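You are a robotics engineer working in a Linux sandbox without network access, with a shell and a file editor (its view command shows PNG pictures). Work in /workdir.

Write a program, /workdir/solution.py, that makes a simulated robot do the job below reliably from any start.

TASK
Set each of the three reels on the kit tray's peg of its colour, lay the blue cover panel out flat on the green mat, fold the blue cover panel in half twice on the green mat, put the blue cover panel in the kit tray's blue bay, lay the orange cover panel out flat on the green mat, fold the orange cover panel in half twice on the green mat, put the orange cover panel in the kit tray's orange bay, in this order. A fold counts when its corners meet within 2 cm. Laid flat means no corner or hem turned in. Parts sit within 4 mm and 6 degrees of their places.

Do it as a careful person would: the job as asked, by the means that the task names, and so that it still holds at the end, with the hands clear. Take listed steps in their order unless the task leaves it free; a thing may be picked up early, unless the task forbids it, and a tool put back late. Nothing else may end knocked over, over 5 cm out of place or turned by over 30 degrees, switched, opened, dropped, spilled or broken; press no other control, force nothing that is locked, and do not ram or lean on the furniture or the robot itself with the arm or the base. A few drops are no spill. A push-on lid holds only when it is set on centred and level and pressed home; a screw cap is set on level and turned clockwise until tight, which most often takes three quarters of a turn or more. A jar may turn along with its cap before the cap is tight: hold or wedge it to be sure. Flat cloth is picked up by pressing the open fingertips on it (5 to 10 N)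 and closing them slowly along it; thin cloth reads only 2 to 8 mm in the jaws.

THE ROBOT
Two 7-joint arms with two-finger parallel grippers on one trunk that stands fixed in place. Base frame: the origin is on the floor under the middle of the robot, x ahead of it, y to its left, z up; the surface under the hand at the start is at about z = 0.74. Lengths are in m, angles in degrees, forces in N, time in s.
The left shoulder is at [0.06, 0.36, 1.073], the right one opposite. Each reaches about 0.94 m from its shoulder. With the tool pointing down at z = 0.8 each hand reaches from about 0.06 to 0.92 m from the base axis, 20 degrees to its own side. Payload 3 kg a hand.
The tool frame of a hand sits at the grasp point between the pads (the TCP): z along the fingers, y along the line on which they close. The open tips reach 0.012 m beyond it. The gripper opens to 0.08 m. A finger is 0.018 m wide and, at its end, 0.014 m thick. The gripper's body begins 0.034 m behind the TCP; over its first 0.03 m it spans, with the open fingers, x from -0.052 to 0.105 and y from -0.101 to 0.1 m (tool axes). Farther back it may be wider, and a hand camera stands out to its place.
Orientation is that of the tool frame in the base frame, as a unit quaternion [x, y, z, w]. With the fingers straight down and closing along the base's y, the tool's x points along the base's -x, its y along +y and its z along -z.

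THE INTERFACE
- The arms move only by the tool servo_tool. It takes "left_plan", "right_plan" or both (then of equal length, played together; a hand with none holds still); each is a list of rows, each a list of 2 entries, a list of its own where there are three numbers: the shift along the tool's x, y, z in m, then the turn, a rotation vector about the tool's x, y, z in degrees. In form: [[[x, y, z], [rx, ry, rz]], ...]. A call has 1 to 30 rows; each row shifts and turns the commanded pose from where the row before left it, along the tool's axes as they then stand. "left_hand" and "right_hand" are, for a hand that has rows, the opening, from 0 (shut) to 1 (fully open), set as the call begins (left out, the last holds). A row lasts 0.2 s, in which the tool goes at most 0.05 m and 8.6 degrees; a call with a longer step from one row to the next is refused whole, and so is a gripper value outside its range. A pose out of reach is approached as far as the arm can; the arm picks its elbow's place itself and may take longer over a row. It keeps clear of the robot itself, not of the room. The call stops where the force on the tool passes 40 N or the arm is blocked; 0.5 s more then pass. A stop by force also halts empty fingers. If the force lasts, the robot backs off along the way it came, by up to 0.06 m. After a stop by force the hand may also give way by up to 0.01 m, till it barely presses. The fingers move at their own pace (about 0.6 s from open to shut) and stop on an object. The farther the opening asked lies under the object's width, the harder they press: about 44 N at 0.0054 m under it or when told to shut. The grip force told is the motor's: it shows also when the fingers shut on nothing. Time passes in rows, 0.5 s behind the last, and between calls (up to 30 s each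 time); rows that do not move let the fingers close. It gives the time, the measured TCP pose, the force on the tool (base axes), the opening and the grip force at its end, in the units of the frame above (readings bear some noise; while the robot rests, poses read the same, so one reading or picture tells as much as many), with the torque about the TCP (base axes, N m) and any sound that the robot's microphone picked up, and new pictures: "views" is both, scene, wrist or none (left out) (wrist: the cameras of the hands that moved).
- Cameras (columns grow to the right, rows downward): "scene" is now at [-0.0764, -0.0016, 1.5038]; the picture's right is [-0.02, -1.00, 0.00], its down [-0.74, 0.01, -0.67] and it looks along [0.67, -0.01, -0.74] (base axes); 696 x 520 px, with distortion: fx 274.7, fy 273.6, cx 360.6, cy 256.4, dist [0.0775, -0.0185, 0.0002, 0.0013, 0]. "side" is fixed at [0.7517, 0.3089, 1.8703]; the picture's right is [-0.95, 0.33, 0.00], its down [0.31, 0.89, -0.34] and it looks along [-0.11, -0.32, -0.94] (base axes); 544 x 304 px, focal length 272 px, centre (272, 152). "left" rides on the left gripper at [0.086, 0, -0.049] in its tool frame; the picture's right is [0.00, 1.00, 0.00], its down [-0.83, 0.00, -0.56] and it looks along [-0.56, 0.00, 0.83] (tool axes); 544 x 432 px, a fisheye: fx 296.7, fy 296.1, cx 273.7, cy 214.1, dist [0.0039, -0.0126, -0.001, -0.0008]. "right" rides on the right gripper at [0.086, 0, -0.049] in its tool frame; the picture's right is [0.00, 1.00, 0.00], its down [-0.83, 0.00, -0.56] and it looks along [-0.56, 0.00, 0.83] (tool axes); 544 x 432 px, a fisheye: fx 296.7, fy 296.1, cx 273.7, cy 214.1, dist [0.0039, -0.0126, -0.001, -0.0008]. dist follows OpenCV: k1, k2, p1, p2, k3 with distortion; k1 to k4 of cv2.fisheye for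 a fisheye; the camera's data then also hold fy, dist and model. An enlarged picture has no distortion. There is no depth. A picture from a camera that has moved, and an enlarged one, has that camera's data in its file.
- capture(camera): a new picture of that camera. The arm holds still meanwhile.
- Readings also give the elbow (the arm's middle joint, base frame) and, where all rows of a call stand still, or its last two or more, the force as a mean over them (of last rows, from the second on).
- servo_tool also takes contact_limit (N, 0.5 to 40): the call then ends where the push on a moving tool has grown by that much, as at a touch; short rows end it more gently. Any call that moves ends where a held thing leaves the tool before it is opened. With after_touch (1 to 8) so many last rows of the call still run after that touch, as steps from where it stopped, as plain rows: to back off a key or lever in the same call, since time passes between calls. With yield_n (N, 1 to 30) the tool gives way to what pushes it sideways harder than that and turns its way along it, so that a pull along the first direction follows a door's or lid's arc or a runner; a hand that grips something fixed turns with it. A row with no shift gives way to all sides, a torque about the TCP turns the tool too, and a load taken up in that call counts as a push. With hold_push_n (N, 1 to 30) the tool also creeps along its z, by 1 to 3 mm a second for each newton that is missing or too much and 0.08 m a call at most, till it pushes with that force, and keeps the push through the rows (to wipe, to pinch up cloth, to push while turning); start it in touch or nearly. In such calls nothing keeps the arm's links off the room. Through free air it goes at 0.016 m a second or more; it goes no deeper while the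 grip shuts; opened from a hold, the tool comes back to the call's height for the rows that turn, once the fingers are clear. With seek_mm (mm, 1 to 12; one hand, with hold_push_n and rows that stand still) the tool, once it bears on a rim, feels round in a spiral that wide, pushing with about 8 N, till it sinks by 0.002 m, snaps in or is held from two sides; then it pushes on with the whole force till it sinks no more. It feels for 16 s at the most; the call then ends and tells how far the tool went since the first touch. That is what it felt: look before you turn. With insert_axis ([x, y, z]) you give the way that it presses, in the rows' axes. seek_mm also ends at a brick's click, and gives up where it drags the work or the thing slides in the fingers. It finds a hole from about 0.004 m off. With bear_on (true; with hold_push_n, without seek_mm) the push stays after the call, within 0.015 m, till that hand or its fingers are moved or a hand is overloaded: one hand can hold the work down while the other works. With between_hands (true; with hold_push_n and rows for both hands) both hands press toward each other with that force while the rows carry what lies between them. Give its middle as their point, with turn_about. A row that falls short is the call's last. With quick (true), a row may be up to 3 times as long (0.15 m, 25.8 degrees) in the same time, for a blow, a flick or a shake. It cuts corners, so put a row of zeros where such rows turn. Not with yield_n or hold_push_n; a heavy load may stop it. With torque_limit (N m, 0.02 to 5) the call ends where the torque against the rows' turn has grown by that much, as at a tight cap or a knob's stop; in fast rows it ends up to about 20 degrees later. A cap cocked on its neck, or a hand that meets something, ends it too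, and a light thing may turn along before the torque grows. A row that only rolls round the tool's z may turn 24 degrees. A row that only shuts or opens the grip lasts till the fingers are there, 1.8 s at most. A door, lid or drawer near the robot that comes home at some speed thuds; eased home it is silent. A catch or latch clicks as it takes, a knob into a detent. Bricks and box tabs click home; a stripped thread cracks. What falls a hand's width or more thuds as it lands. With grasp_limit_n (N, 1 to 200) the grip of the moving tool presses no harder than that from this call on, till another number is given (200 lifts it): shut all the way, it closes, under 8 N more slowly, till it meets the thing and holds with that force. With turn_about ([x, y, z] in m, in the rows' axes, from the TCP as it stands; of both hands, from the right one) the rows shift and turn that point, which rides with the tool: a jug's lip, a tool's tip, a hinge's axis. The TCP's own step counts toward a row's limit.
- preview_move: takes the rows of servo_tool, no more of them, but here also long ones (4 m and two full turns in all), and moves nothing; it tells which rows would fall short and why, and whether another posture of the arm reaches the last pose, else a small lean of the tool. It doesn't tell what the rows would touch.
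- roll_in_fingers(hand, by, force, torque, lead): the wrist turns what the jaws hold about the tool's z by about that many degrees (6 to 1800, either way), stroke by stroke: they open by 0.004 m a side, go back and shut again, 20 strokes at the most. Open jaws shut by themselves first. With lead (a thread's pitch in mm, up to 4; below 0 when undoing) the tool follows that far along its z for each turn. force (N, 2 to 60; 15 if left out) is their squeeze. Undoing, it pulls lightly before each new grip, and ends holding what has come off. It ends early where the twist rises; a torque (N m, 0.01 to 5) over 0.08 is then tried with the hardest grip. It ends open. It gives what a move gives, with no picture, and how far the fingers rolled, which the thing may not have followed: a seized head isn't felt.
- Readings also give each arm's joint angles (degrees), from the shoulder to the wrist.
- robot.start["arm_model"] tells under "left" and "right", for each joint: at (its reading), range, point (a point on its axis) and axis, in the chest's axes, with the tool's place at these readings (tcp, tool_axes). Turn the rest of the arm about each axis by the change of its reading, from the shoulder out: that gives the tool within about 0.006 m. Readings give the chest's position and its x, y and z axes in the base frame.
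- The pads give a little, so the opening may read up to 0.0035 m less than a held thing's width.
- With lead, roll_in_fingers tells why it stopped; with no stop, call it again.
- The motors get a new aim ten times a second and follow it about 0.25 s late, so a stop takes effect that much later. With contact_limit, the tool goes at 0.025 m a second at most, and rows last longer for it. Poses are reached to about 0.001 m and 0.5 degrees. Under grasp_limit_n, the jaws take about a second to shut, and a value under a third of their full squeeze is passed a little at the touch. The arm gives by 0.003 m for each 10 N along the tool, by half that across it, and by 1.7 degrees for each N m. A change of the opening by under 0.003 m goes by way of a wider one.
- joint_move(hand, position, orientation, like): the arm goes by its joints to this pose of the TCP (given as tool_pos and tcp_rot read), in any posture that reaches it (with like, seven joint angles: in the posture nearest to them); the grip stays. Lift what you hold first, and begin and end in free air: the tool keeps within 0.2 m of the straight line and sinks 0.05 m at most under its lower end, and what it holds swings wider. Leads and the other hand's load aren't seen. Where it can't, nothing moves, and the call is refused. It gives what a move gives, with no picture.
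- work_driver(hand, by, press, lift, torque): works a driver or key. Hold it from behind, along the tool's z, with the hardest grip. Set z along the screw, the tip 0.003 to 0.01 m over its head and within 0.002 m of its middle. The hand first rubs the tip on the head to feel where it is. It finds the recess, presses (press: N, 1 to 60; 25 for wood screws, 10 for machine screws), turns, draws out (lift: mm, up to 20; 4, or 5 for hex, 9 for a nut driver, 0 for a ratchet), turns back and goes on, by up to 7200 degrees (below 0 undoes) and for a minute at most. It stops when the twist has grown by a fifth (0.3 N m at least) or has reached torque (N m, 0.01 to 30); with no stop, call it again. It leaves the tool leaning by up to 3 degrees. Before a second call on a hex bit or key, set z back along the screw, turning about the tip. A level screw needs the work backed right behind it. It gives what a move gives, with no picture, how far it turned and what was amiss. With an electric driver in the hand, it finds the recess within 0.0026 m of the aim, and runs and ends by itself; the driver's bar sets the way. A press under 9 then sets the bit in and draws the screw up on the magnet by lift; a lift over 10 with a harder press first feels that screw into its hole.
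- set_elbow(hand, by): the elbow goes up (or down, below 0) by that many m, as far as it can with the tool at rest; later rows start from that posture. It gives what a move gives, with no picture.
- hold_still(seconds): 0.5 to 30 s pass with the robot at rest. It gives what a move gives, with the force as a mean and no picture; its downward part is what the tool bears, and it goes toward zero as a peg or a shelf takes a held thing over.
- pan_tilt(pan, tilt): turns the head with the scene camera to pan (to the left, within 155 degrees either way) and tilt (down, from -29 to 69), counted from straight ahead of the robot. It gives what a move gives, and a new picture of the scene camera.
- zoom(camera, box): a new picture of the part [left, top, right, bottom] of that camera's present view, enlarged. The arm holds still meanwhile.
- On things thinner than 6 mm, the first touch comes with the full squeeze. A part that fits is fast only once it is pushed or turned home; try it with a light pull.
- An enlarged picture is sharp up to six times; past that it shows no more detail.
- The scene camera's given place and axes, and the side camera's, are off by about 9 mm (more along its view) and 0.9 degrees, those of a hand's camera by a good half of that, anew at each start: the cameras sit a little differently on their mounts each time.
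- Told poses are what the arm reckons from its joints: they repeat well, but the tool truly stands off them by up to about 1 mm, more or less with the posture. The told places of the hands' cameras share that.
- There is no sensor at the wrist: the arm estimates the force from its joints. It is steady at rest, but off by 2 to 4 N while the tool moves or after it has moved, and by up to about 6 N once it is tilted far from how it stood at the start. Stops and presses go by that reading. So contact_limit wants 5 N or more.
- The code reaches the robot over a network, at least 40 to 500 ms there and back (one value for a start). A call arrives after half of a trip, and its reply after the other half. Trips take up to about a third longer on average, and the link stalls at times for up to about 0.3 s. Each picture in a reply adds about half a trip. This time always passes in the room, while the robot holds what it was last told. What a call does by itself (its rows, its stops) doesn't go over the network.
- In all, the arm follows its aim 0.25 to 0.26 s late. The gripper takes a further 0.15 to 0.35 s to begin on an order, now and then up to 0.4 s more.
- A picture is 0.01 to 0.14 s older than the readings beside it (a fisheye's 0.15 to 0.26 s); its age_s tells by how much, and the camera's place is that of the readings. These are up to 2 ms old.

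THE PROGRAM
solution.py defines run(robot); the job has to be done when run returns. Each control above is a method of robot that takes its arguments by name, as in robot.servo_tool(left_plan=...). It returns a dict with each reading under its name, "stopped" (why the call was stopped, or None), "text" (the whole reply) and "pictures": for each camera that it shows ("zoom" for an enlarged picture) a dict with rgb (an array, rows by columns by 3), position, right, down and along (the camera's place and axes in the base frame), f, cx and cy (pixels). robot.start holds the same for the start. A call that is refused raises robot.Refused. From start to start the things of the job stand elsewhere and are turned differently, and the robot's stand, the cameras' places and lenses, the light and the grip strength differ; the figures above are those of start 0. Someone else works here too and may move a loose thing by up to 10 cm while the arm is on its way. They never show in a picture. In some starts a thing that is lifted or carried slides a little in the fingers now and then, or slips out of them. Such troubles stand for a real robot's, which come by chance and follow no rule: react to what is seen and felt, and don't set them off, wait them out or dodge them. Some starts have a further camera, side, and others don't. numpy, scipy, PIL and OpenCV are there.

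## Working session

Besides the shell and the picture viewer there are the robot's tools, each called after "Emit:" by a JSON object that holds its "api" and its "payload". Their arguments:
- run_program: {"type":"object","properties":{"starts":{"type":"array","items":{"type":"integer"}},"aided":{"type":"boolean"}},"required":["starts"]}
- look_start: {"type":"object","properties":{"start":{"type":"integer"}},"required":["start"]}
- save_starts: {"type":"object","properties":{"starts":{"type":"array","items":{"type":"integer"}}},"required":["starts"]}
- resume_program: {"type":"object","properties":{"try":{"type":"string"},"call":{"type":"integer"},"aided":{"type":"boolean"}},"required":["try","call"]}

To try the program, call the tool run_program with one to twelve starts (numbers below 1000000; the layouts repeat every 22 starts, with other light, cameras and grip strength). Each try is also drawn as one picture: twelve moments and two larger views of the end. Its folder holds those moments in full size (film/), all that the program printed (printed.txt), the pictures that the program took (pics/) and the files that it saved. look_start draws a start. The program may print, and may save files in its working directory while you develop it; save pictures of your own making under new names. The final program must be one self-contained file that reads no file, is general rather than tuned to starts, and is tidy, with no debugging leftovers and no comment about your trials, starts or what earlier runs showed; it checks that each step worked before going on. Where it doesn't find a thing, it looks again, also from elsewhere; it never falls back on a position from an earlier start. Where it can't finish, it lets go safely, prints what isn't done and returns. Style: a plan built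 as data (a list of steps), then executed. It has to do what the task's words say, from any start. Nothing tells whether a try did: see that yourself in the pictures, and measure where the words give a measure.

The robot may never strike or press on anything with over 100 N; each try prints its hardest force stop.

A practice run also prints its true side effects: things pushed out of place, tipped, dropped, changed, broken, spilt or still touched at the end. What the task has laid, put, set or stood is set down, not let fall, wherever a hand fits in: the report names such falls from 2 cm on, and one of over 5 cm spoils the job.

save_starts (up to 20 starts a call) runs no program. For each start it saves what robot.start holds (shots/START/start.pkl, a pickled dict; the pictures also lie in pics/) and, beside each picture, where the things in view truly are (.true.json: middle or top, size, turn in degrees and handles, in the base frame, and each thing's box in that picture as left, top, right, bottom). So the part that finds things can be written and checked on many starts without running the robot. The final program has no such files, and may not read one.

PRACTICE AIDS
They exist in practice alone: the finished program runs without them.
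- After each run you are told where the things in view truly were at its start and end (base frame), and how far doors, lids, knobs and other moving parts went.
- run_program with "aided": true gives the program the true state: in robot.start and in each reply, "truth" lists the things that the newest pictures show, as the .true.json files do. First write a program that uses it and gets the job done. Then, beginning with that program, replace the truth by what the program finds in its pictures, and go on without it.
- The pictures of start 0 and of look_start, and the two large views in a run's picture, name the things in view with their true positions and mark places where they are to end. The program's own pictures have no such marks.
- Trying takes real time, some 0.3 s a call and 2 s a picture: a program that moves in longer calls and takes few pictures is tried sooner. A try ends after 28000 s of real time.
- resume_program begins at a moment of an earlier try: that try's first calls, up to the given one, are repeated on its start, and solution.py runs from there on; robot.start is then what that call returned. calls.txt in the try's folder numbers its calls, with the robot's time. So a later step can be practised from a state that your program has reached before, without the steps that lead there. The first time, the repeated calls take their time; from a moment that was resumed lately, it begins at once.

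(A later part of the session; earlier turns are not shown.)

View /workdir/dev/s.png

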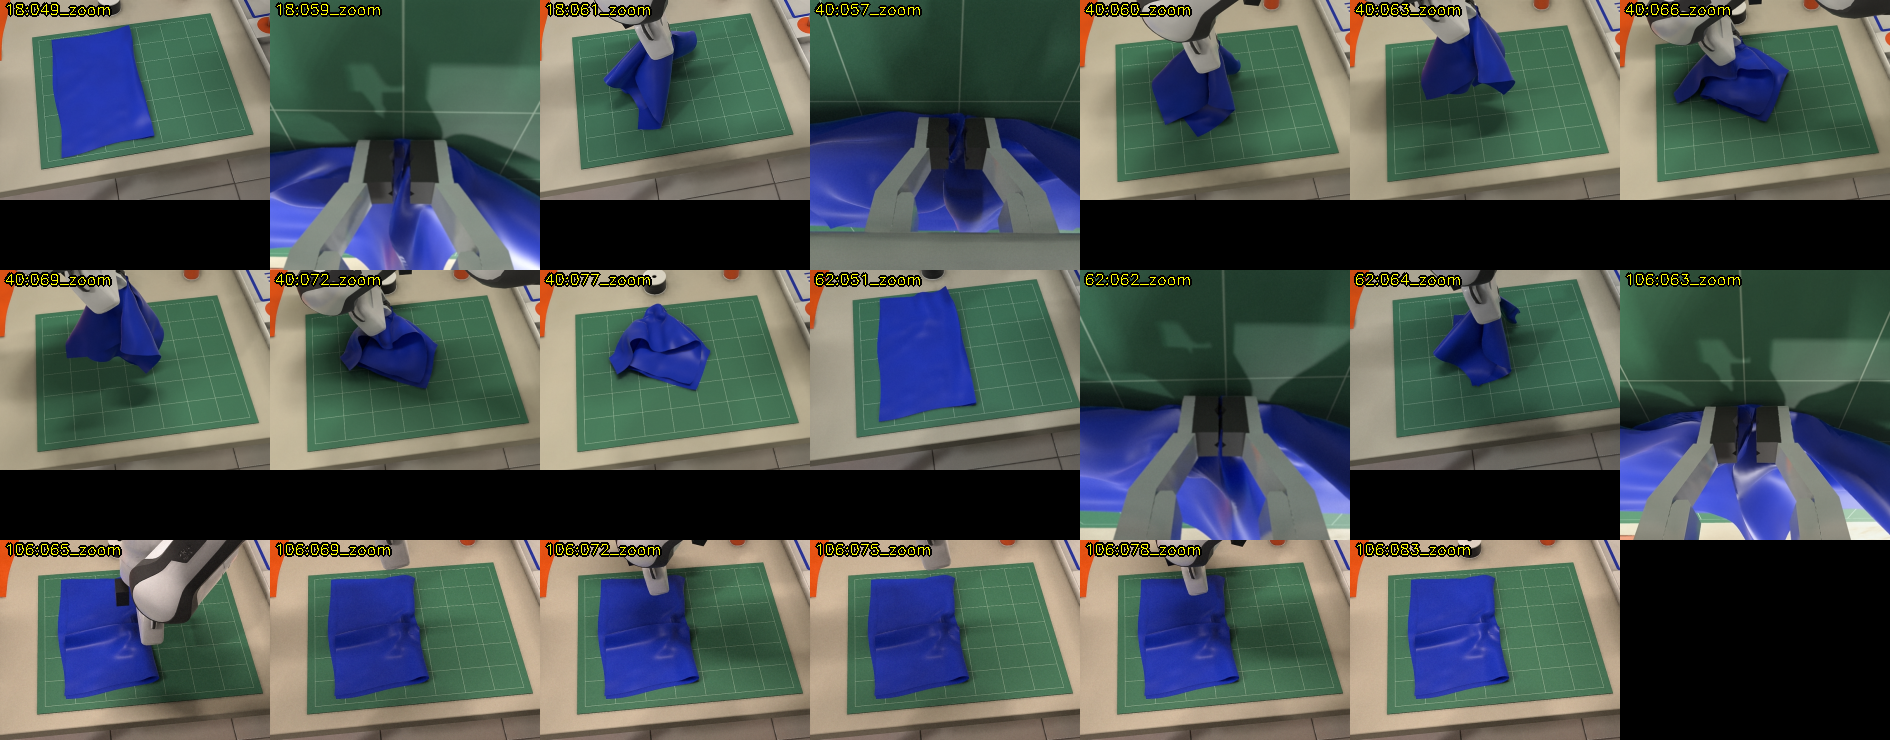

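```bash
cd /workdir && cat dev/lib1.py && cat dev/e14.py
```

```text
import math, time, pickle
import numpy as np, cv2
from scipy.spatial.transform import Rotation as Rot
DOWN = Rot.from_quat([0, 1, 0, 0])
BOTH=['left','right']; SIDE=dict(left=1,right=-1)
def rot(q):
    return Rot.from_euler('z', q[3], degrees=True) * DOWN * Rot.from_euler('y', q[4], degrees=True) * Rot.from_euler('x', q[5], degrees=True)
def P(xy, z, yaw=0, pitch=0, roll=0): return np.array([xy[0], xy[1], z, yaw, pitch, roll], float)
def up(q,dz): return q+[0,0,dz,0,0,0]
def unit(v): return np.asarray(v,float)/np.linalg.norm(v)
def ang(v): return np.degrees(np.arctan2(v[1],v[0]))
def lean(p): p=np.radians(abs(p)); return 0.009*np.sin(p)-0.012*(1-np.cos(p))
class Bot:
    def __init__(s, robot):
        s.r = robot; s.last = dict(robot.start); s.n = 0; s.t0=time.time()
    def upd(s, rep):
        s.last.update(rep); s.n += 1; return rep
    def q(s, h):
        R = Rot.from_quat(s.last[h + '_tcp_rot'])
        M = R.as_matrix(); y = M[:,1]
        yaw = np.degrees(np.arctan2(-y[0], y[1]))
        e = (DOWN.inv() * Rot.from_euler('z', -yaw, degrees=True) * R).as_euler('YXZ', degrees=True)
        if h == 'left' and yaw > 120: yaw -= 360
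        if h == 'right' and yaw < -120: yaw += 360
        return np.array([*s.last[h + '_tool_pos'], yaw, e[0], e[1]])
    def show(s, tag='', hands=('left','right')):
        L = s.last
        print(f"[{s.n}] {tag} t={L['time_s']} {(L.get('stopped') or '')[:90]}", *[f"| {h[0]} {np.round(s.q(h)[:3],4).tolist()} F={L[h+'_ft_force']} w={L[h+'_gripper_width']}" for h in hands], flush=True)
    def truth(s, key='panel',tag=''):
        for t in s.last.get('truth', []):
            if key in t['name'] and 'own_corners' in t:
                C = np.array(t['own_corners']); D = np.linalg.norm(C[:,None]-C[None],axis=2)
                print(f'{tag}[{s.n}]', t['name'][:1], ' '.join(f'{c[0]*1000:.0f},{c[1]*1000:.0f},{c[2]*1000-740:.0f}' for c in C), 'top', round(t['top_z']*1000-740), 'open', t['lies_open'], 'd', *[int(1000*D[i,j]) for i,j in ((0,1),(1,2),(2,3),(3,0),(0,2),(1,3))],flush=True)
    def move(s, left=None, right=None, step=0.045, turn=8.0, tail=0, **kw):
        ways = {h: [s.q(h)] + [np.array(x, float) for x in w] for h, w in (('left', left), ('right', right)) if w is not None}
        rows = {h: [] for h in ways}
        cur = {h: (w[0][:3], Rot.from_quat(s.last[h + '_tcp_rot'])) for h, w in ways.items()}
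        for k in range(1, len(next(iter(ways.values())))):
            n = 1
            for w in ways.values():
                d = w[k] - w[k-1]
                n = max(n, math.ceil(np.linalg.norm(d[:3]) / step - 1e-6), math.ceil(np.linalg.norm(d[3:]) / turn - 1e-6))
            for h, w in ways.items():
                for i in range(1, n + 1):
                    q = w[k-1] + (w[k] - w[k-1]) * i / n; p, R = cur[h]; R2 = rot(q)
                    rows[h].append([R.inv().apply(q[:3] - p).tolist(), np.degrees((R.inv() * R2).as_rotvec()).tolist()]); cur[h] = (q[:3], R2)
        for h in rows: rows[h] += [[[0,0,0],[0,0,0]]] * tail
        N = len(next(iter(rows.values())))
        for i in range(0, N, 30):
            rep = s.upd(s.r.servo_tool(**{h + '_plan': r[i:i+30] for h, r in rows.items()}, **kw))
            if rep['stopped']: print('STOP', s.n, rep['stopped'][:80]); break
        for h, w in ways.items():
            if np.linalg.norm(s.q(h)[:2] - w[-1][:2]) > 0.008 and not rep['stopped']:
                print('SHORT', h, np.round(s.q(h),3), np.round(w[-1],3), [l for l in rep['text'].split('\n') if not l.startswith(('left_','right_','chest','head','time'))]); raise SystemExit
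        return rep
    def rel(s, hands, d, **kw):
        d = np.r_[d, np.zeros(6-len(d))]
        return s.move(**{h: [s.q(h) + d] for h in hands}, **kw)
    def still(s, hands, n=1, **kw):
        return s.upd(s.r.servo_tool(**{h + '_plan': [[[0,0,0],[0,0,0]]] * n for h in hands}, **kw))
    def cap(s, cam):
        return s.upd(s.r.capture(camera=cam))['pictures'][cam]
    def zoom(s, cam, box):
        return s.upd(s.r.zoom(camera=cam, box=box))['pictures']['zoom']
    def w(s,h): return s.last[h+'_gripper_width']
    def fz(s,h): return s.last[h+'_ft_force'][2]
def T(b, name):
    for t in b.last['truth']:
        if t['name'] == name: return t
def corners(b,name='blue cover panel'): return np.array(T(b,name)['own_corners'])[:,:2]
def box_of(pic, xy, half=0.25):
    pts=np.array([[xy[0]+a*half,xy[1]+c*half,0.742] for a in (-1,1) for c in (-1,1)])-pic['position']
    u=pic['cx']+pic['f']*(pts@pic['right'])/(pts@pic['along']); v=pic['cy']+pic['f']*(pts@pic['down'])/(pts@pic['along'])
    return [int(u.min()),int(v.min()),int(u.max()),int(v.max())]
def snap(b, tag, box=None, key='panel'):
    p = b.cap('scene') if box is None else b.zoom('scene', box)
    b.truth(key,f"{tag} t{b.last['time_s']:.0f}"); return p
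VAR = {0.6659: 0, 0.6409: 1, 0.5927: 2, 0.5776: 3, 0.5211: 4, 0.5643: 5, 0.5245: 6, 0.6151: 7}
def variant(robot): return VAR.get(robot.start['left_tool_pos'][0],0)
def path(b,ways,tail=0,**kw):
    rows={}
    for h,w in ways.items():
        rows[h]=[]
        for a,c in zip(w[:-1],w[1:]):
            R=rot(a); rows[h].append([R.inv().apply(c[:3]-a[:3]).tolist(), np.degrees((R.inv()*rot(c)).as_rotvec()).tolist()])
        rows[h]+=[[[0,0,0],[0,0,0]]]*tail
    return b.upd(b.r.servo_tool(**{h+'_plan':r for h,r in rows.items()},**kw))
def hands(H,w): return {h+'_hand':min(1.0,max(0.0,w/0.08)) for h in H}
def elbows(b,H,to=1.25):
    for h in H:
        q=b.q(h); r=np.hypot(q[0]-0.06,q[1]-0.36*SIDE[h]); e=b.last[h+'_elbow'][2]
        if r<0.57 and e>to+0.03: b.upd(b.r.set_elbow(hand=h,by=round(to-e,3)))
def sink(b,dz,n=5,tail=2):
    return path(b,{h:[up(b.q(h),-d*i/n) for i in range(n+1)] for h,d in dz.items()},tail=tail)
def seat(b,poses,w,pre=0.0023):
    H=list(poses)
    b.move(**{h:[up(q,0.05),up(q,0.02)] for h,q in poses.items()},**hands(H,w))
    elbows(b,H)
    b.move(**{h:[up(q,0.007),up(q,0.002)] for h,q in poses.items()})
    sink(b,{h:b.q(h)[2]-q[2]+pre for h,q in poses.items()})
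    for i in range(2):
        if all(5.5<=b.fz(h)<=11 for h in H): break
        sink(b,{h:np.clip((8-b.fz(h))*0.0003,-0.001,0.002) for h in H},n=2)
def fmt(b,H): return '/'.join(f"{b.w(h)*1000:.1f}:{b.fz(h):.0f}:{b.q(h)[2]*1000-750:.1f}" for h in H)+('!' if b.last['stopped'] else '')
def pinch(b,poses,w=0.055,limit=12,mid=None):
    H=list(poses); seat(b,poses,w); log=[fmt(b,H)]
    if mid:
        b.still(H,1,grasp_limit_n=limit,**hands(H,w/2)); log.append(fmt(b,H)); mid()
    b.still(H,1,grasp_limit_n=limit,**hands(H,0)); log.append(fmt(b,H))
    b.still(H,2,grasp_limit_n=200,**hands(H,0)); log.append(fmt(b,H))
    print('PINCH',*log,'elb',*[np.round(b.last[h+'_elbow'][1:],2).tolist() for h in H],f'[{b.n}]',flush=True)
def drag(b,h,p,yaw,d,dyaw=0,z=0.7533,force=6,speed=0.1):
    b.move(**{h:[P(p,0.83,yaw)],h+'_hand':1.0})
    seat(b,{h:P(p,z,yaw)},0.08,0.001)
    b.rel([h],[d[0],d[1],0,dyaw], step=speed*0.2, hold_push_n=force)
    b.rel([h],[0,0,0.06])
def park(b, mat):
    b.move(left=[np.r_[b.q('left')[:2],0.88,b.q('left')[3:]],P([mat[0]+0.05,mat[1]+0.33],1.0,-90)], right=[np.r_[b.q('right')[:2],0.88,b.q('right')[3:]],P([mat[0]+0.05,mat[1]-0.3],1.0,90)])
def fold1(b,mat,sg,PT=8,shift=0.0,name='blue cover panel'):
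    """sg: side (+1 left) on which the open edge ends; left near, right far"""
    C=corners(b,name); C=C[np.argsort(C[:,0])]; N=C[:2].mean(0); F=C[2:].mean(0); e=unit(F-N); a=ang(e); n=np.array([-e[1],e[0]])
    R=F-0.018*e+sg*shift*n; L=N+0.018*e+sg*shift*n; d=np.linalg.norm(L-R)/2; z=0.7553+lean(PT)
    b.move(left=[P(L+[-0.03,0.1],0.87,a,-PT)],right=[P(R+[0.03,-0.1],0.87,a+180,-PT)])
    pinch(b,dict(left=P(L,z,a,-PT),right=P(R,z,a+180,-PT)))
    way=[(0,0.80),(0,0.915),(-0.10,0.92),(-0.06,0.885),(0.06,0.77),(0.075,0.76)]
    b.move(left=[P(mat+[-d,-sg*y],z,0,-PT) for y,z in way],right=[P(mat+[d,-sg*y],z,180,-PT) for y,z in way],step=0.025)
    b.still(BOTH,1,left_hand=0.3,right_hand=0.3)
    b.rel(BOTH,[0,-sg*0.04,0.005],step=0.015)
    b.rel(BOTH,[0,0,0.04])
    park(b,mat)
def fold2(b,mat,sg,PS=15,line=0.003,bulge=0.0065,name='blue cover panel',w=0.055):
    C=np.array(T(b,name)['own_corners']); C=C[np.argsort(C[:,0])]
    A=C[:2,:2].mean(0); B=C[2:,:2].mean(0); M=(A+B)/2; u=unit(B-A); n=np.array([-u[1],u[0]])*sg; a=ang(u)
    K=corners(b,name); bot=K[[1,2]]
    out=((bot-M)@n).mean(); print('bottom sticks out',round(2*out,4))
    off=0.009*np.cos(np.radians(PS))-0.012*np.sin(np.radians(PS))
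    S=M+n*(out+bulge-line-off); Q=M-n*0.150; hs,hq=('left','right') if sg>0 else ('right','left')
    yaw=dict(left=-90,right=90); pit={hs:-PS,hq:-8}; pos={hs:S,hq:Q}
    b.move(**{h:[P(pos[h]+[0,0.04*SIDE[h]],0.87,a+yaw[h],pit[h])] for h in BOTH})
    pinch(b,{hs:P(S,0.7553+lean(PS),a+yaw[hs],-PS),hq:P(Q,0.756+lean(8),a+yaw[hq],-8)},w=w,mid=lambda:b.zoom(hs,[150,240,394,432]))
    c=(S+Q)/2; d=np.linalg.norm(S-Q)/2
    way=[(0,0.80),(0,0.885),(-0.08,0.89),(-0.05,0.86),(0.05,0.772),(0.065,0.762)]
    mv=lambda way: b.move(**{h:[P(c+[-x,d*SIDE[h]],z,yaw[h],pit[h]) for x,z in way] for h in BOTH},step=0.025)
    mv(way[:2]); b.cap(hs); b.truth(name,'lifted')
    mv(way[2:])
    b.still(BOTH,1,left_hand=0.3,right_hand=0.3)
    b.rel(BOTH,[-0.04,0,0.005],step=0.015)
    b.rel(BOTH,[0,0,0.04])
    park(b,mat)
def prefix(b,mat):
    O=np.array(T(b,'orange cover panel')['centre'][:2]); C=corners(b)
    b.move(right=[P([0.45,-0.2],0.95,90)])
    drag(b,'left',O+[0.04,0.10],-45,[0.09,0.06])
    a=ang(C[2]-C[1])
    drag(b,'left',(C[2]+C[3])/2-[0.03,0],a,[0.085,0],-a,speed=0.06)
    b.move(left=[P([0.5,0.35],0.95,-90)])
    b.cap('left'); C=corners(b); a=ang(C[2]-C[1]); p=(C[1]+C[2])/2+[0,0.02]
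    drag(b,'right',p,90+a,mat+[0,-0.15]-p,-a,z=0.7553,force=7,speed=0.06)
    park(b,mat)
def letgo(b,H):
    b.still(H,1,**hands(H,0.06)); b.rel(H,[0,0,0.05],step=0.02)
def fold1(b,mat,sg=1,PT=8,shift=0.002,name='blue cover panel',cy=0.0):
    C=corners(b,name); C=C[np.argsort(C[:,0])]; N=C[:2].mean(0); F=C[2:].mean(0); e=unit(F-N); a=ang(e); n=np.array([-e[1],e[0]])
    R=F-0.006*e+sg*shift*n; L=N+0.024*e+sg*shift*n; d=np.linalg.norm(L-R)/2; z=0.7553+lean(PT)
    b.move(left=[P(L+[-0.03,0.1],0.87,a,-PT)],right=[P(R+[0.03,-0.1],0.87,a+180,-PT)])
    pinch(b,dict(left=P(L,z,a,-PT),right=P(R,z,a+180,-PT)))
    way=[(0,0.80),(0,0.915),(-0.14,0.92),(-0.10,0.885),(0.03,0.78),(0.07,0.765)]
    b.move(left=[P(mat+[-d+0.008,cy-sg*y],z,0,-PT) for y,z in way],right=[P(mat+[d+0.008,cy-sg*y],z,180,-PT) for y,z in way],step=0.025)
    letgo(b,BOTH)
    park(b,mat)
def scoop(b,G,depth=0.046,gap=0.009,roll=1.7,stage=0.009,z=0.7544,end=0.0):
    """G: hand -> (edge point, inward normal, yaw, pitch)"""
    H=list(G); w=depth+gap
    def q(h,x,r=roll):
        edge,n,yaw,pitch=G[h]; sgn=np.sign(rot(P([0,0],0,yaw)).as_matrix()[:2,1]@n)
        return P(edge+n*(depth-x/2),z+lean(pitch)+(w/2+0.007)*np.sin(np.radians(roll)),yaw,pitch,-sgn*r)
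    seat(b,{h:q(h,w) for h in H},w); log=[fmt(b,H)]
    xs=np.linspace(w,0,int(round(w/stage))+1)
    for x0,x in zip(xs[:-1],xs[1:]):
        r=path(b,{h:[q(h,x0),q(h,x)] for h in H},tail=1,**hands(H,max(x,end))); log.append(fmt(b,H))
        if r['stopped'] and x>0: sink(b,{h:0.002 for h in H},n=3)
    b.still(H,2,**hands(H,end)); log.append(fmt(b,H))
    print('SCOOP',*log,f'[{b.n}]',flush=True)
def pat(b,h,p,yaw,z,w=0.0):
    b.move(**{h:[P(p,0.80,yaw)]},**hands([h],w)); b.move(**{h:[P(p,z+0.004,yaw),P(p,z,yaw)]},step=0.008,tail=2); b.rel([h],[0,0,0.04])
def R2(a): return Rot.from_euler('z',a,degrees=True).as_matrix()[:2,:2]
def seat(b,poses,w,pre=0.0023,f=8):
    H=list(poses)
    b.move(**{h:[up(q,0.05),up(q,0.02)] for h,q in poses.items()},**hands(H,w))
    elbows(b,H)
    b.move(**{h:[up(q,0.007),up(q,0.002)] for h,q in poses.items()})
    sink(b,{h:b.q(h)[2]-q[2]+pre+(f-8)*0.0003 for h,q in poses.items()})
    for i in range(2):
        if all(f-2.5<=b.fz(h)<=f+3 for h in H): break
        sink(b,{h:np.clip((f-b.fz(h))*0.0003,-0.001,0.002) for h in H},n=2)
def scoop(b,h,edge,n,yaw,depth=0.046,gap=0.009,roll=1.7,stage=0.009,z=0.7544,f=8,soft=0):
    H=[h]; w=depth+gap; sgn=np.sign(rot(P([0,0],0,yaw)).as_matrix()[:2,1]@n)
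    q=lambda x: P(edge+n*(depth-x/2),z+(w/2+0.007)*np.sin(np.radians(roll)),yaw,0,-sgn*roll)
    seat(b,{h:q(w)},w,f=f)
    inner=lambda: (b.q(h)[:2]-edge)@n+b.w(h)/2
    note=lambda: f"{b.w(h)*1000:.1f}:{b.fz(h):.0f}:{(inner()-depth)*1000:.1f}"+('!' if b.last['stopped'] else '')
    log=[note(),f"M{np.dot(b.last[h+'_moment'][:2],[n[1],-n[0]]):.2f} r{b.q(h)[5]*-sgn:.1f}"]
    if soft:
        xs=np.linspace(w,0,16)
        for k in range(0,15,5):
            path(b,{h:[q(x) for x in xs[k:k+6]]},grasp_limit_n=soft,**hands(H,0)); log.append(note())
    else:
        xs=np.linspace(w,0,int(round(w/stage))+1)
        for x0,x in zip(xs[:-1],xs[1:]):
            r=path(b,{h:[q(x0),q(x)]},tail=1,**hands(H,x)); log.append(note())
            if r['stopped'] and x>0: sink(b,{h:0.002},n=3)
    b.still(H,2,grasp_limit_n=200,**hands(H,0)); log.append(note())
    print('SCOOP',*log,f'[{b.n}]',flush=True)
VAR.update({0.6556: 8, 0.5004: 9, 0.5286: 10, 0.554: 11})
BLUE='blue cover panel'
def elbows(b,H,to=1.25):
    for h in H:
        q=b.q(h); r=np.hypot(q[0]-0.06,q[1]-0.36*SIDE[h]); e=b.last[h+'_elbow'][2]
        if h=='left' and r<0.57 and e>to+0.03: b.upd(b.r.set_elbow(hand=h,by=round(to-e,3)))
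def scoop(b,h,edge,n,yaw,depth=0.046,gap=0.009,roll=1.7,stage=0.009,z=0.7544,f=8,ease=0.02):
    H=[h]; w=depth+gap; sgn=np.sign(rot(P([0,0],0,yaw)).as_matrix()[:2,1]@n)
    q=lambda x: P(edge+n*(depth-x/2),z+(w/2+0.007)*np.sin(np.radians(roll)),yaw,0,-sgn*roll)
    seat(b,{h:q(w)},w,f=f)
    note=lambda: f"{b.w(h)*1000:.0f}:{b.fz(h):.0f}"+('!' if b.last['stopped'] else '')
    log=[note()]
    xs=np.linspace(w,ease,int(round((w-ease)/stage))+1)
    for x0,x in zip(xs[:-1],xs[1:]):
        r=path(b,{h:[q(x0),q(x)]},tail=1,**hands(H,x)); log.append(note())
        if r['stopped'] and x>0: sink(b,{h:0.002},n=3)
    if ease: path(b,{h:[q(ease),up(q(ease),0.003)]},tail=1); path(b,{h:[q(ease),q(0)]},tail=1,**hands(H,0))
    b.still(H,2,grasp_limit_n=200,**hands(H,0))
    print('SCOOP',*log,f'w={b.w(h)*1000:.1f} [{b.n}]',flush=True)
def stack(b,name,tag,K=None):
    t=T(b,name); C=np.array(t['own_corners']); D=np.linalg.norm(C[:,None]-C[None],axis=2); m=C.mean(0)
    print(f"{tag}[{b.n}] @{m[0]*1000:.0f},{m[1]*1000:.0f}",' '.join(f'{c[0]:.0f},{c[1]:.0f},{c[2]:.0f}' for c in (C-[m[0],m[1],0.742])*1000),f"top {t['top_z']*1000-742:.0f} MAX {D.max()*1000:.0f}",flush=True)
def pinch(b,poses,w=0.055,f=8):
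    H=list(poses); seat(b,poses,w,f=f); log=[fmt(b,H)]
    b.still(H,1,grasp_limit_n=1.5*f,**hands(H,0)); log.append(fmt(b,H))
    b.still(H,2,grasp_limit_n=200,**hands(H,0)); log.append(fmt(b,H))
    print('PINCH',*log,f'[{b.n}]',flush=True)
def pair(c,d,a,z,PT=8):
    """left hand at angle a from centre c, right opposite, cameras outward"""
    e=R2(a)[:,0]; return dict(left=P(c+d*e,z,a-180,-PT),right=P(c-d*e,z,a,-PT))
def both(b,ways,**kw): return b.move(left=[w['left'] for w in ways],right=[w['right'] for w in ways],**kw)
def fold1(b,mat,an=0.002,af=0.002,PT=8,name=BLUE,over=0.028):
    C=corners(b,name); C=C[np.argsort(C[:,0])]; N=C[:2].mean(0); F=C[2:].mean(0); e=unit(F-N); n=np.array([-e[1],e[0]])
    R=F-0.006*e+af*n; L=N+0.024*e+an*n; d=np.linalg.norm(L-R)/2; z=0.7553+lean(PT); c=(L+R)/2; a=ang(L-R)%360
    both(b,[pair(c,d+0.02,a-20,0.87)])
    pinch(b,pair(c,d,a,z))
    end=mat+[-0.015,0.195+over-0.156]
    both(b,[pair(c,d,a,0.80),pair(c,d,a,0.94)]+[pair(c+(end+[0,0.1]-c)*k/6,d,a*(1-k/6),0.945) for k in range(1,7)],step=0.03)
    both(b,[pair(end+[0,y],d,0,z) for y,z in [(0.21,0.92),(0.17,0.885),(0.04,0.78),(0,0.765)]],step=0.025)
    letgo(b,BOTH)
    both(b,[pair(end,d,0,0.88),pair(end+[0.03,0.05],0.25,90,0.98)])
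def fold2(b,mat,name=BLUE,table=False,f=8,w=0.055,PT=8,q=0.150):
    C=corners(b,name); C=C[np.argsort(C[:,0])]; A=C[:2].mean(0); B=C[2:].mean(0); M=(A+B)/2; u=unit(B-A); n=np.array([-u[1],u[0]]); a=ang(n)
    d=(q-0.018)/2; c=M-n*(0.018+d); zt=0.7540+lean(PT)
    both(b,[pair(c,d+0.04,a,0.87)])
    G=pair(c,d,a,zt)
    if table:
        pinch(b,dict(left=G['left']),w,f); c=c+n*0.145; G=pair(c,d,a,zt)
        b.move(left=[up(b.q('left'),0.004),up(G['left'],0.002)],step=0.015); b.cap('left'); b.truth(name,'dragged')
        b.move(right=[up(G['right'],0.08)]); pinch(b,dict(right=G['right']),w,f)
    else:
        G['right'][2]+=0.002; pinch(b,G,w,f)
    b.zoom('left',[130,150,414,432]); b.zoom('right',[130,150,414,432]); b.truth(name,'pinched')
    end=mat+[0.07,0.03]
    both(b,[pair(c,d,a,0.80),pair(c,d,a,0.90),pair(end-[0.1,0],d,90,0.91)],step=0.025); b.cap('scene'); stack(b,name,'hang')
    both(b,[pair(end-[x,0],d,90,z) for x,z in [(0.18,0.89),(0.145,0.86),(0.035,0.778),(0,0.766)]],step=0.025)
    b.cap('left'); stack(b,name,'held')
    letgo(b,BOTH); both(b,[pair(end,d,90,0.88),pair(end,0.3,90,0.98)])
def carry(b,mat,name=BLUE,depth=0.04,**kw):
    h='right'; K=corners(b,name).mean(0); b.cap('scene'); bay=T(b,"kit tray's blue bay"); c=np.array(bay['top'][:2]); out=unit(c-np.array(T(b,'kit tray')['centre'][:2]))
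    n=np.array([-1.,0]); E=K+[0.135,-0.083]; yaw=90; L=0.137; turn=ang(out); m=R2(turn)@n
    b.move(right=[P(E,0.86,yaw)])
    scoop(b,h,E,n,yaw,depth=depth,roll=2.4,**kw); b.zoom(h,[130,150,414,432]); stack(b,name,'scooped')
    g=b.q(h)[:2]; y2=yaw+turn; F=L-depth; e=c-m*(L/2-depth+0.002)
    b.move(right=[P(g+n*0.02,0.80,yaw),P(g+n*0.07,0.83+F,yaw),P(e+m*(F+0.005),0.83+F,y2)],step=0.025)
    b.move(right=[P(e+m*F*s,0.764+F*z,y2) for s,z in ((1.05,1.26),(0.65,0.69),(0.12,0.17),(0,0))],step=0.02)
    b.rel([h],-m*0.012,step=0.01,**hands([h],0.035)); b.rel([h],[0,0,0.07]); b.cap(h); stack(b,name,'in bay')
def fold1(b,mat,an=0.002,af=0.003,PT=8,name=BLUE,cy=0.07):
    C=corners(b,name); C=C[np.argsort(C[:,0])]; N=C[:2].mean(0); F=C[2:].mean(0); e=unit(F-N); n=np.array([-e[1],e[0]])
    R=F-0.006*e+af*n; L=N+0.024*e+an*n; d=np.linalg.norm(L-R)/2; z=0.7553+lean(PT); c=(L+R)/2; a=ang(L-R)%360
    both(b,[pair(c,d+0.02,a-20,0.87)])
    pinch(b,pair(c,d,a,z))
    end=mat+[0.008,cy-0.07]
    both(b,[pair(c,d,a,0.80)]+[pair(end+[0,y],d,180,z) for y,z in [(0.07,0.915),(0.21,0.92),(0.17,0.885),(0.04,0.78),(0,0.765)]],step=0.025)
    letgo(b,BOTH)
    both(b,[pair(end,d,180,0.88),pair(end+[0.03,0.03],0.27,90,0.98)])
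def centre(b,mat,box,inset,w,pitch,name=BLUE):
    h='right'
    C=corners(b,name); C=C[np.argsort(C[:,0])]; A=C[:2].mean(0); B=C[2:].mean(0); M=(A+B)/2; u=unit(B-A); n=np.array([-u[1],u[0]]); a=ang(n)
    Q=M-n*(0.166-inset)
    b.move(right=[P(Q,0.87,a)]); pinch(b,{h:P(Q,0.756,a)},w); b.zoom(h,[130,150,414,432]); b.truth(name,'pinched')
    b.move(right=[P(Q,0.80,a),P(Q+n*0.02,0.90,a,pitch*0.6)],step=0.02); b.zoom('scene',box)
    b.move(right=[P(Q+n*0.04,0.99,a,pitch)],step=0.02)
    for k in range(2):
        end=mat+[0.13,0.03]
        b.move(right=[P(end-[0.15,0],0.995,90,pitch)],step=0.025); b.zoom('scene',box); stack(b,name,'hang')
        b.move(right=[P(end-[x,0],z,90,pitch) for x,z in [(0.27,0.97),(0.23,0.93),(0.05,0.79),(0,0.772)]],step=0.025)
        b.zoom('scene',box); stack(b,name,'held')
        if k==0: b.move(right=[P(end-[0.08,0],0.90,90,pitch)],step=0.025)
    letgo(b,[h]); park(b,mat); b.zoom('scene',box); stack(b,name,'fold2')
def strip(b,mat,box,PS,line,name=BLUE):
    C=corners(b,name); K=C[np.argsort(C[:,0])]; A=K[:2].mean(0); B=K[2:].mean(0); M=(A+B)/2; u=unit(B-A); n=np.array([-u[1],u[0]]); a=ang(n)
    out=((C[[1,2]]-M)@n).mean(); off=0.009*np.cos(np.radians(PS))-0.012*np.sin(np.radians(PS))
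    S=M+n*(out+0.0065-line-off); Q=M-n*0.156; c=(S+Q)/2; d=np.linalg.norm(S-Q)/2
    both(b,[pair(c,d+0.04,a,0.87,PS)])
    pinch(b,dict(left=P(S,0.7553+lean(PS),a-180,-PS),right=P(Q,0.756+lean(3),a,-3)))
    b.zoom('left',[130,150,414,432]); b.truth(name,'pinched')
    end=mat+[0.07,0.03]
    both(b,[pair(c,d,a,0.80,PS/2),pair(c,d,a,0.90,PS/2),pair(end-[0.1,0],d,90,0.91,PS/2)],step=0.025); b.zoom('scene',box); stack(b,name,'hang')
    both(b,[pair(end-[x,0],d,90,z,PS/2) for x,z in [(0.18,0.89),(0.145,0.86),(0.035,0.778),(0,0.766)]],step=0.025)
    b.zoom('scene',box); stack(b,name,'held')
    letgo(b,BOTH); both(b,[pair(end,d,90,0.88),pair(end,0.3,90,0.98)]); b.zoom('scene',box); stack(b,name,'fold2')
def run(robot):
    V=variant(robot); print('variant',V)
    b = Bot(robot); mat=np.array(T(b,'green mat')['top'][:2]); BOX=box_of(robot.start['pictures']['scene'],mat+[0,0.03],0.21)
    prefix(b,mat); b.cap('scene')
    fold1(b,mat)
    snap(b,'fold1',BOX,BLUE)
    if V<8: centre(b,mat,BOX,[0.006,0.014][V%2],[0.055,0.04][V//2%2],[32,12][V//4])
    else: strip(b,mat,BOX,[8,12][V%2],0.004)
```

```bash
cd /workdir
ls runs/040_start194/pics; cat runs/040_start194/printed.txt; cat runs/040_start238/printed.txt; cat dev/cam.py dev/sheet.py
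```

```text
000_left.json
000_left.png
000_right.json
000_right.png
000_scene.json
000_scene.png
000_side.json
000_side.png
024_left.json
024_left.png
036_scene.json
036_scene.png
052_zoom.json
052_zoom.png
063_zoom.json
063_zoom.png
065_zoom.json
065_zoom.png
068_zoom.json
068_zoom.png
073_zoom.json
073_zoom.png
variant 8
PINCH 54.8:6:6.4/55.0:9:6.6 1.6:7:6.6/1.8:8:7.0 1.6:6:6.6/1.8:9:7.0 [35]
fold1 t79[40] b 345,73,3 352,68,2 633,68,2 627,68,5 top 16 open 0.52 d 8 281 6 282 288 275
PINCH 55.2:7:6.3/54.8:6:5.9 2.2:8:6.7/2.6:7:6.0 2.2:10:6.7/2.2:4:6.1 [48]
pinched[49] b 366,68,3 367,62,2 615,65,2 596,71,5 top 25 open 0.44 d 6 248 20 230 249 229
hang[51] @471,19 -12,2,27 -1,-10,25 -1,1,32 13,8,48 top 169 MAX 33
held[53] @443,24 -6,4,2 -6,-5,0 -3,-3,0 16,4,0 top 29 MAX 24
fold2[57] @444,25 -7,6,2 -7,-4,0 -3,-4,0 16,3,0 top 28 MAX 23
variant 10
PINCH 55.0:8:6.4/55.0:6:6.5 2.1:6:6.5/2.1:8:6.4 1.8:6:6.4/1.8:8:6.4 [34]
fold1 t72[39] b 345,73,3 352,68,2 634,69,2 627,69,4 top 16 open 0.52 d 8 282 7 282 289 275
PINCH 55.2:6:7.1/55.2:10:6.1 9.7:8:7.1/2.3:2:6.2 2.5:7:7.1/2.3:1:6.4 [47]
pinched[48] b 366,69,5 366,64,2 616,67,2 601,71,5 top 38 open 0.43 d 5 250 15 235 250 235
hang[50] @468,20 -16,1,26 4,-10,24 -0,3,29 14,6,43 top 166 MAX 35
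held[52] @442,22 -5,5,2 -7,-3,1 -1,-3,0 14,3,0 top 27 MAX 22
fold2[56] @442,23 -6,7,2 -7,-3,0 -1,-4,0 14,1,0 top 23 MAX 21
import numpy as np, cv2, json
def project(pic, P):
    P = np.asarray(P, float)
    d = P - pic['position']
    x, y, z = d @ np.asarray(pic['right']), d @ np.asarray(pic['down']), d @ np.asarray(pic['along'])
    k = pic.get('dist')
    if pic.get('model') == 'fisheye':
        r = np.hypot(x, y) + 1e-12; t = np.arctan2(r, z); t2 = t * t
        s = t * (1 + t2 * (k[0] + t2 * (k[1] + t2 * (k[2] + t2 * k[3])))) / r
        a, b = x * s, y * s; ok = t < 1.15
    else:
        ok = z > 1e-3; z = np.where(ok, z, 1.0); a, b = x / z, y / z
        if k is not None:
            r2 = a * a + b * b; g = 1 + r2 * (k[0] + r2 * (k[1] + r2 * k[4])); ok &= r2 < 3
            a, b = a * g + 2 * k[2] * a * b + k[3] * (r2 + 2 * a * a), b * g + k[2] * (r2 + 2 * b * b) + 2 * k[3] * a * b
    uv = np.stack([pic['cx'] + pic['f'] * a, pic['cy'] + pic.get('fy', pic['f']) * b], -1)
    return np.where(ok[..., None], uv, -1e4)
def ortho(pic, x0, x1, y0, y1, z=0.742, res=0.002):
    xs = np.arange(x1, x0, -res); ys = np.arange(y1, y0, -res)
    X, Y = np.meshgrid(xs, ys, indexing='ij')
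    uv = project(pic, np.stack([X, Y, np.full_like(X, z)], -1)).astype(np.float32)
    return cv2.remap(pic['rgb'], uv[..., 0], uv[..., 1], cv2.INTER_LINEAR)
def load(f):
    p = json.load(open(f[:-4] + '.json')); p = {k: (np.array(v) if isinstance(v, list) else v) for k, v in p.items()}
    p['rgb'] = cv2.imread(f)[..., ::-1].copy(); return p
def grid(im, x1, y1, res, step=0.1):
    im = im.copy()
    for x in np.arange(-1, 2, step):
        r = int(round((x1 - x) / res))
        if 0 <= r < im.shape[0]: im[r, ::4] = 255; cv2.putText(im, f'{x:.2f}', (0, r), 0, 0.35, (255, 255, 0), 1)
    for y in np.arange(-1, 2, step):
        c = int(round((y1 - y) / res))
        if 0 <= c < im.shape[1]: im[::4, c] = 255; cv2.putText(im, f'{y:.2f}', (c, 10), 0, 0.35, (255, 255, 0), 1)
    return im
import sys,cv2,numpy as np,glob
# usage: sheet.py out cols width files...
out,cols,W=sys.argv[1],int(sys.argv[2]),int(sys.argv[3])
ims=[]
for f in sys.argv[4:]:
    im=cv2.imread(f); h,w=im.shape[:2]
    im=cv2.resize(im,(W,int(h*W/w)),interpolation=cv2.INTER_AREA)
    t=f.split('/')[1].split('start')[-1]+':'+f.split('/')[-1][:-4]
    cv2.putText(im,t,(4,14),0,0.5,(0,0,0),3);cv2.putText(im,t,(4,14),0,0.5,(0,255,255),1)
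    ims.append(im)
rows=[]
for i in range(0,len(ims),cols):
    r=ims[i:i+cols]; H=max(x.shape[0] for x in r)
    r=[np.pad(x,((0,H-x.shape[0]),(0,0),(0,0))) for x in r]+[np.zeros((H,W,3),np.uint8)]*(cols-len(r))
    rows.append(np.hstack(r))
cv2.imwrite(out,np.vstack(rows))
```

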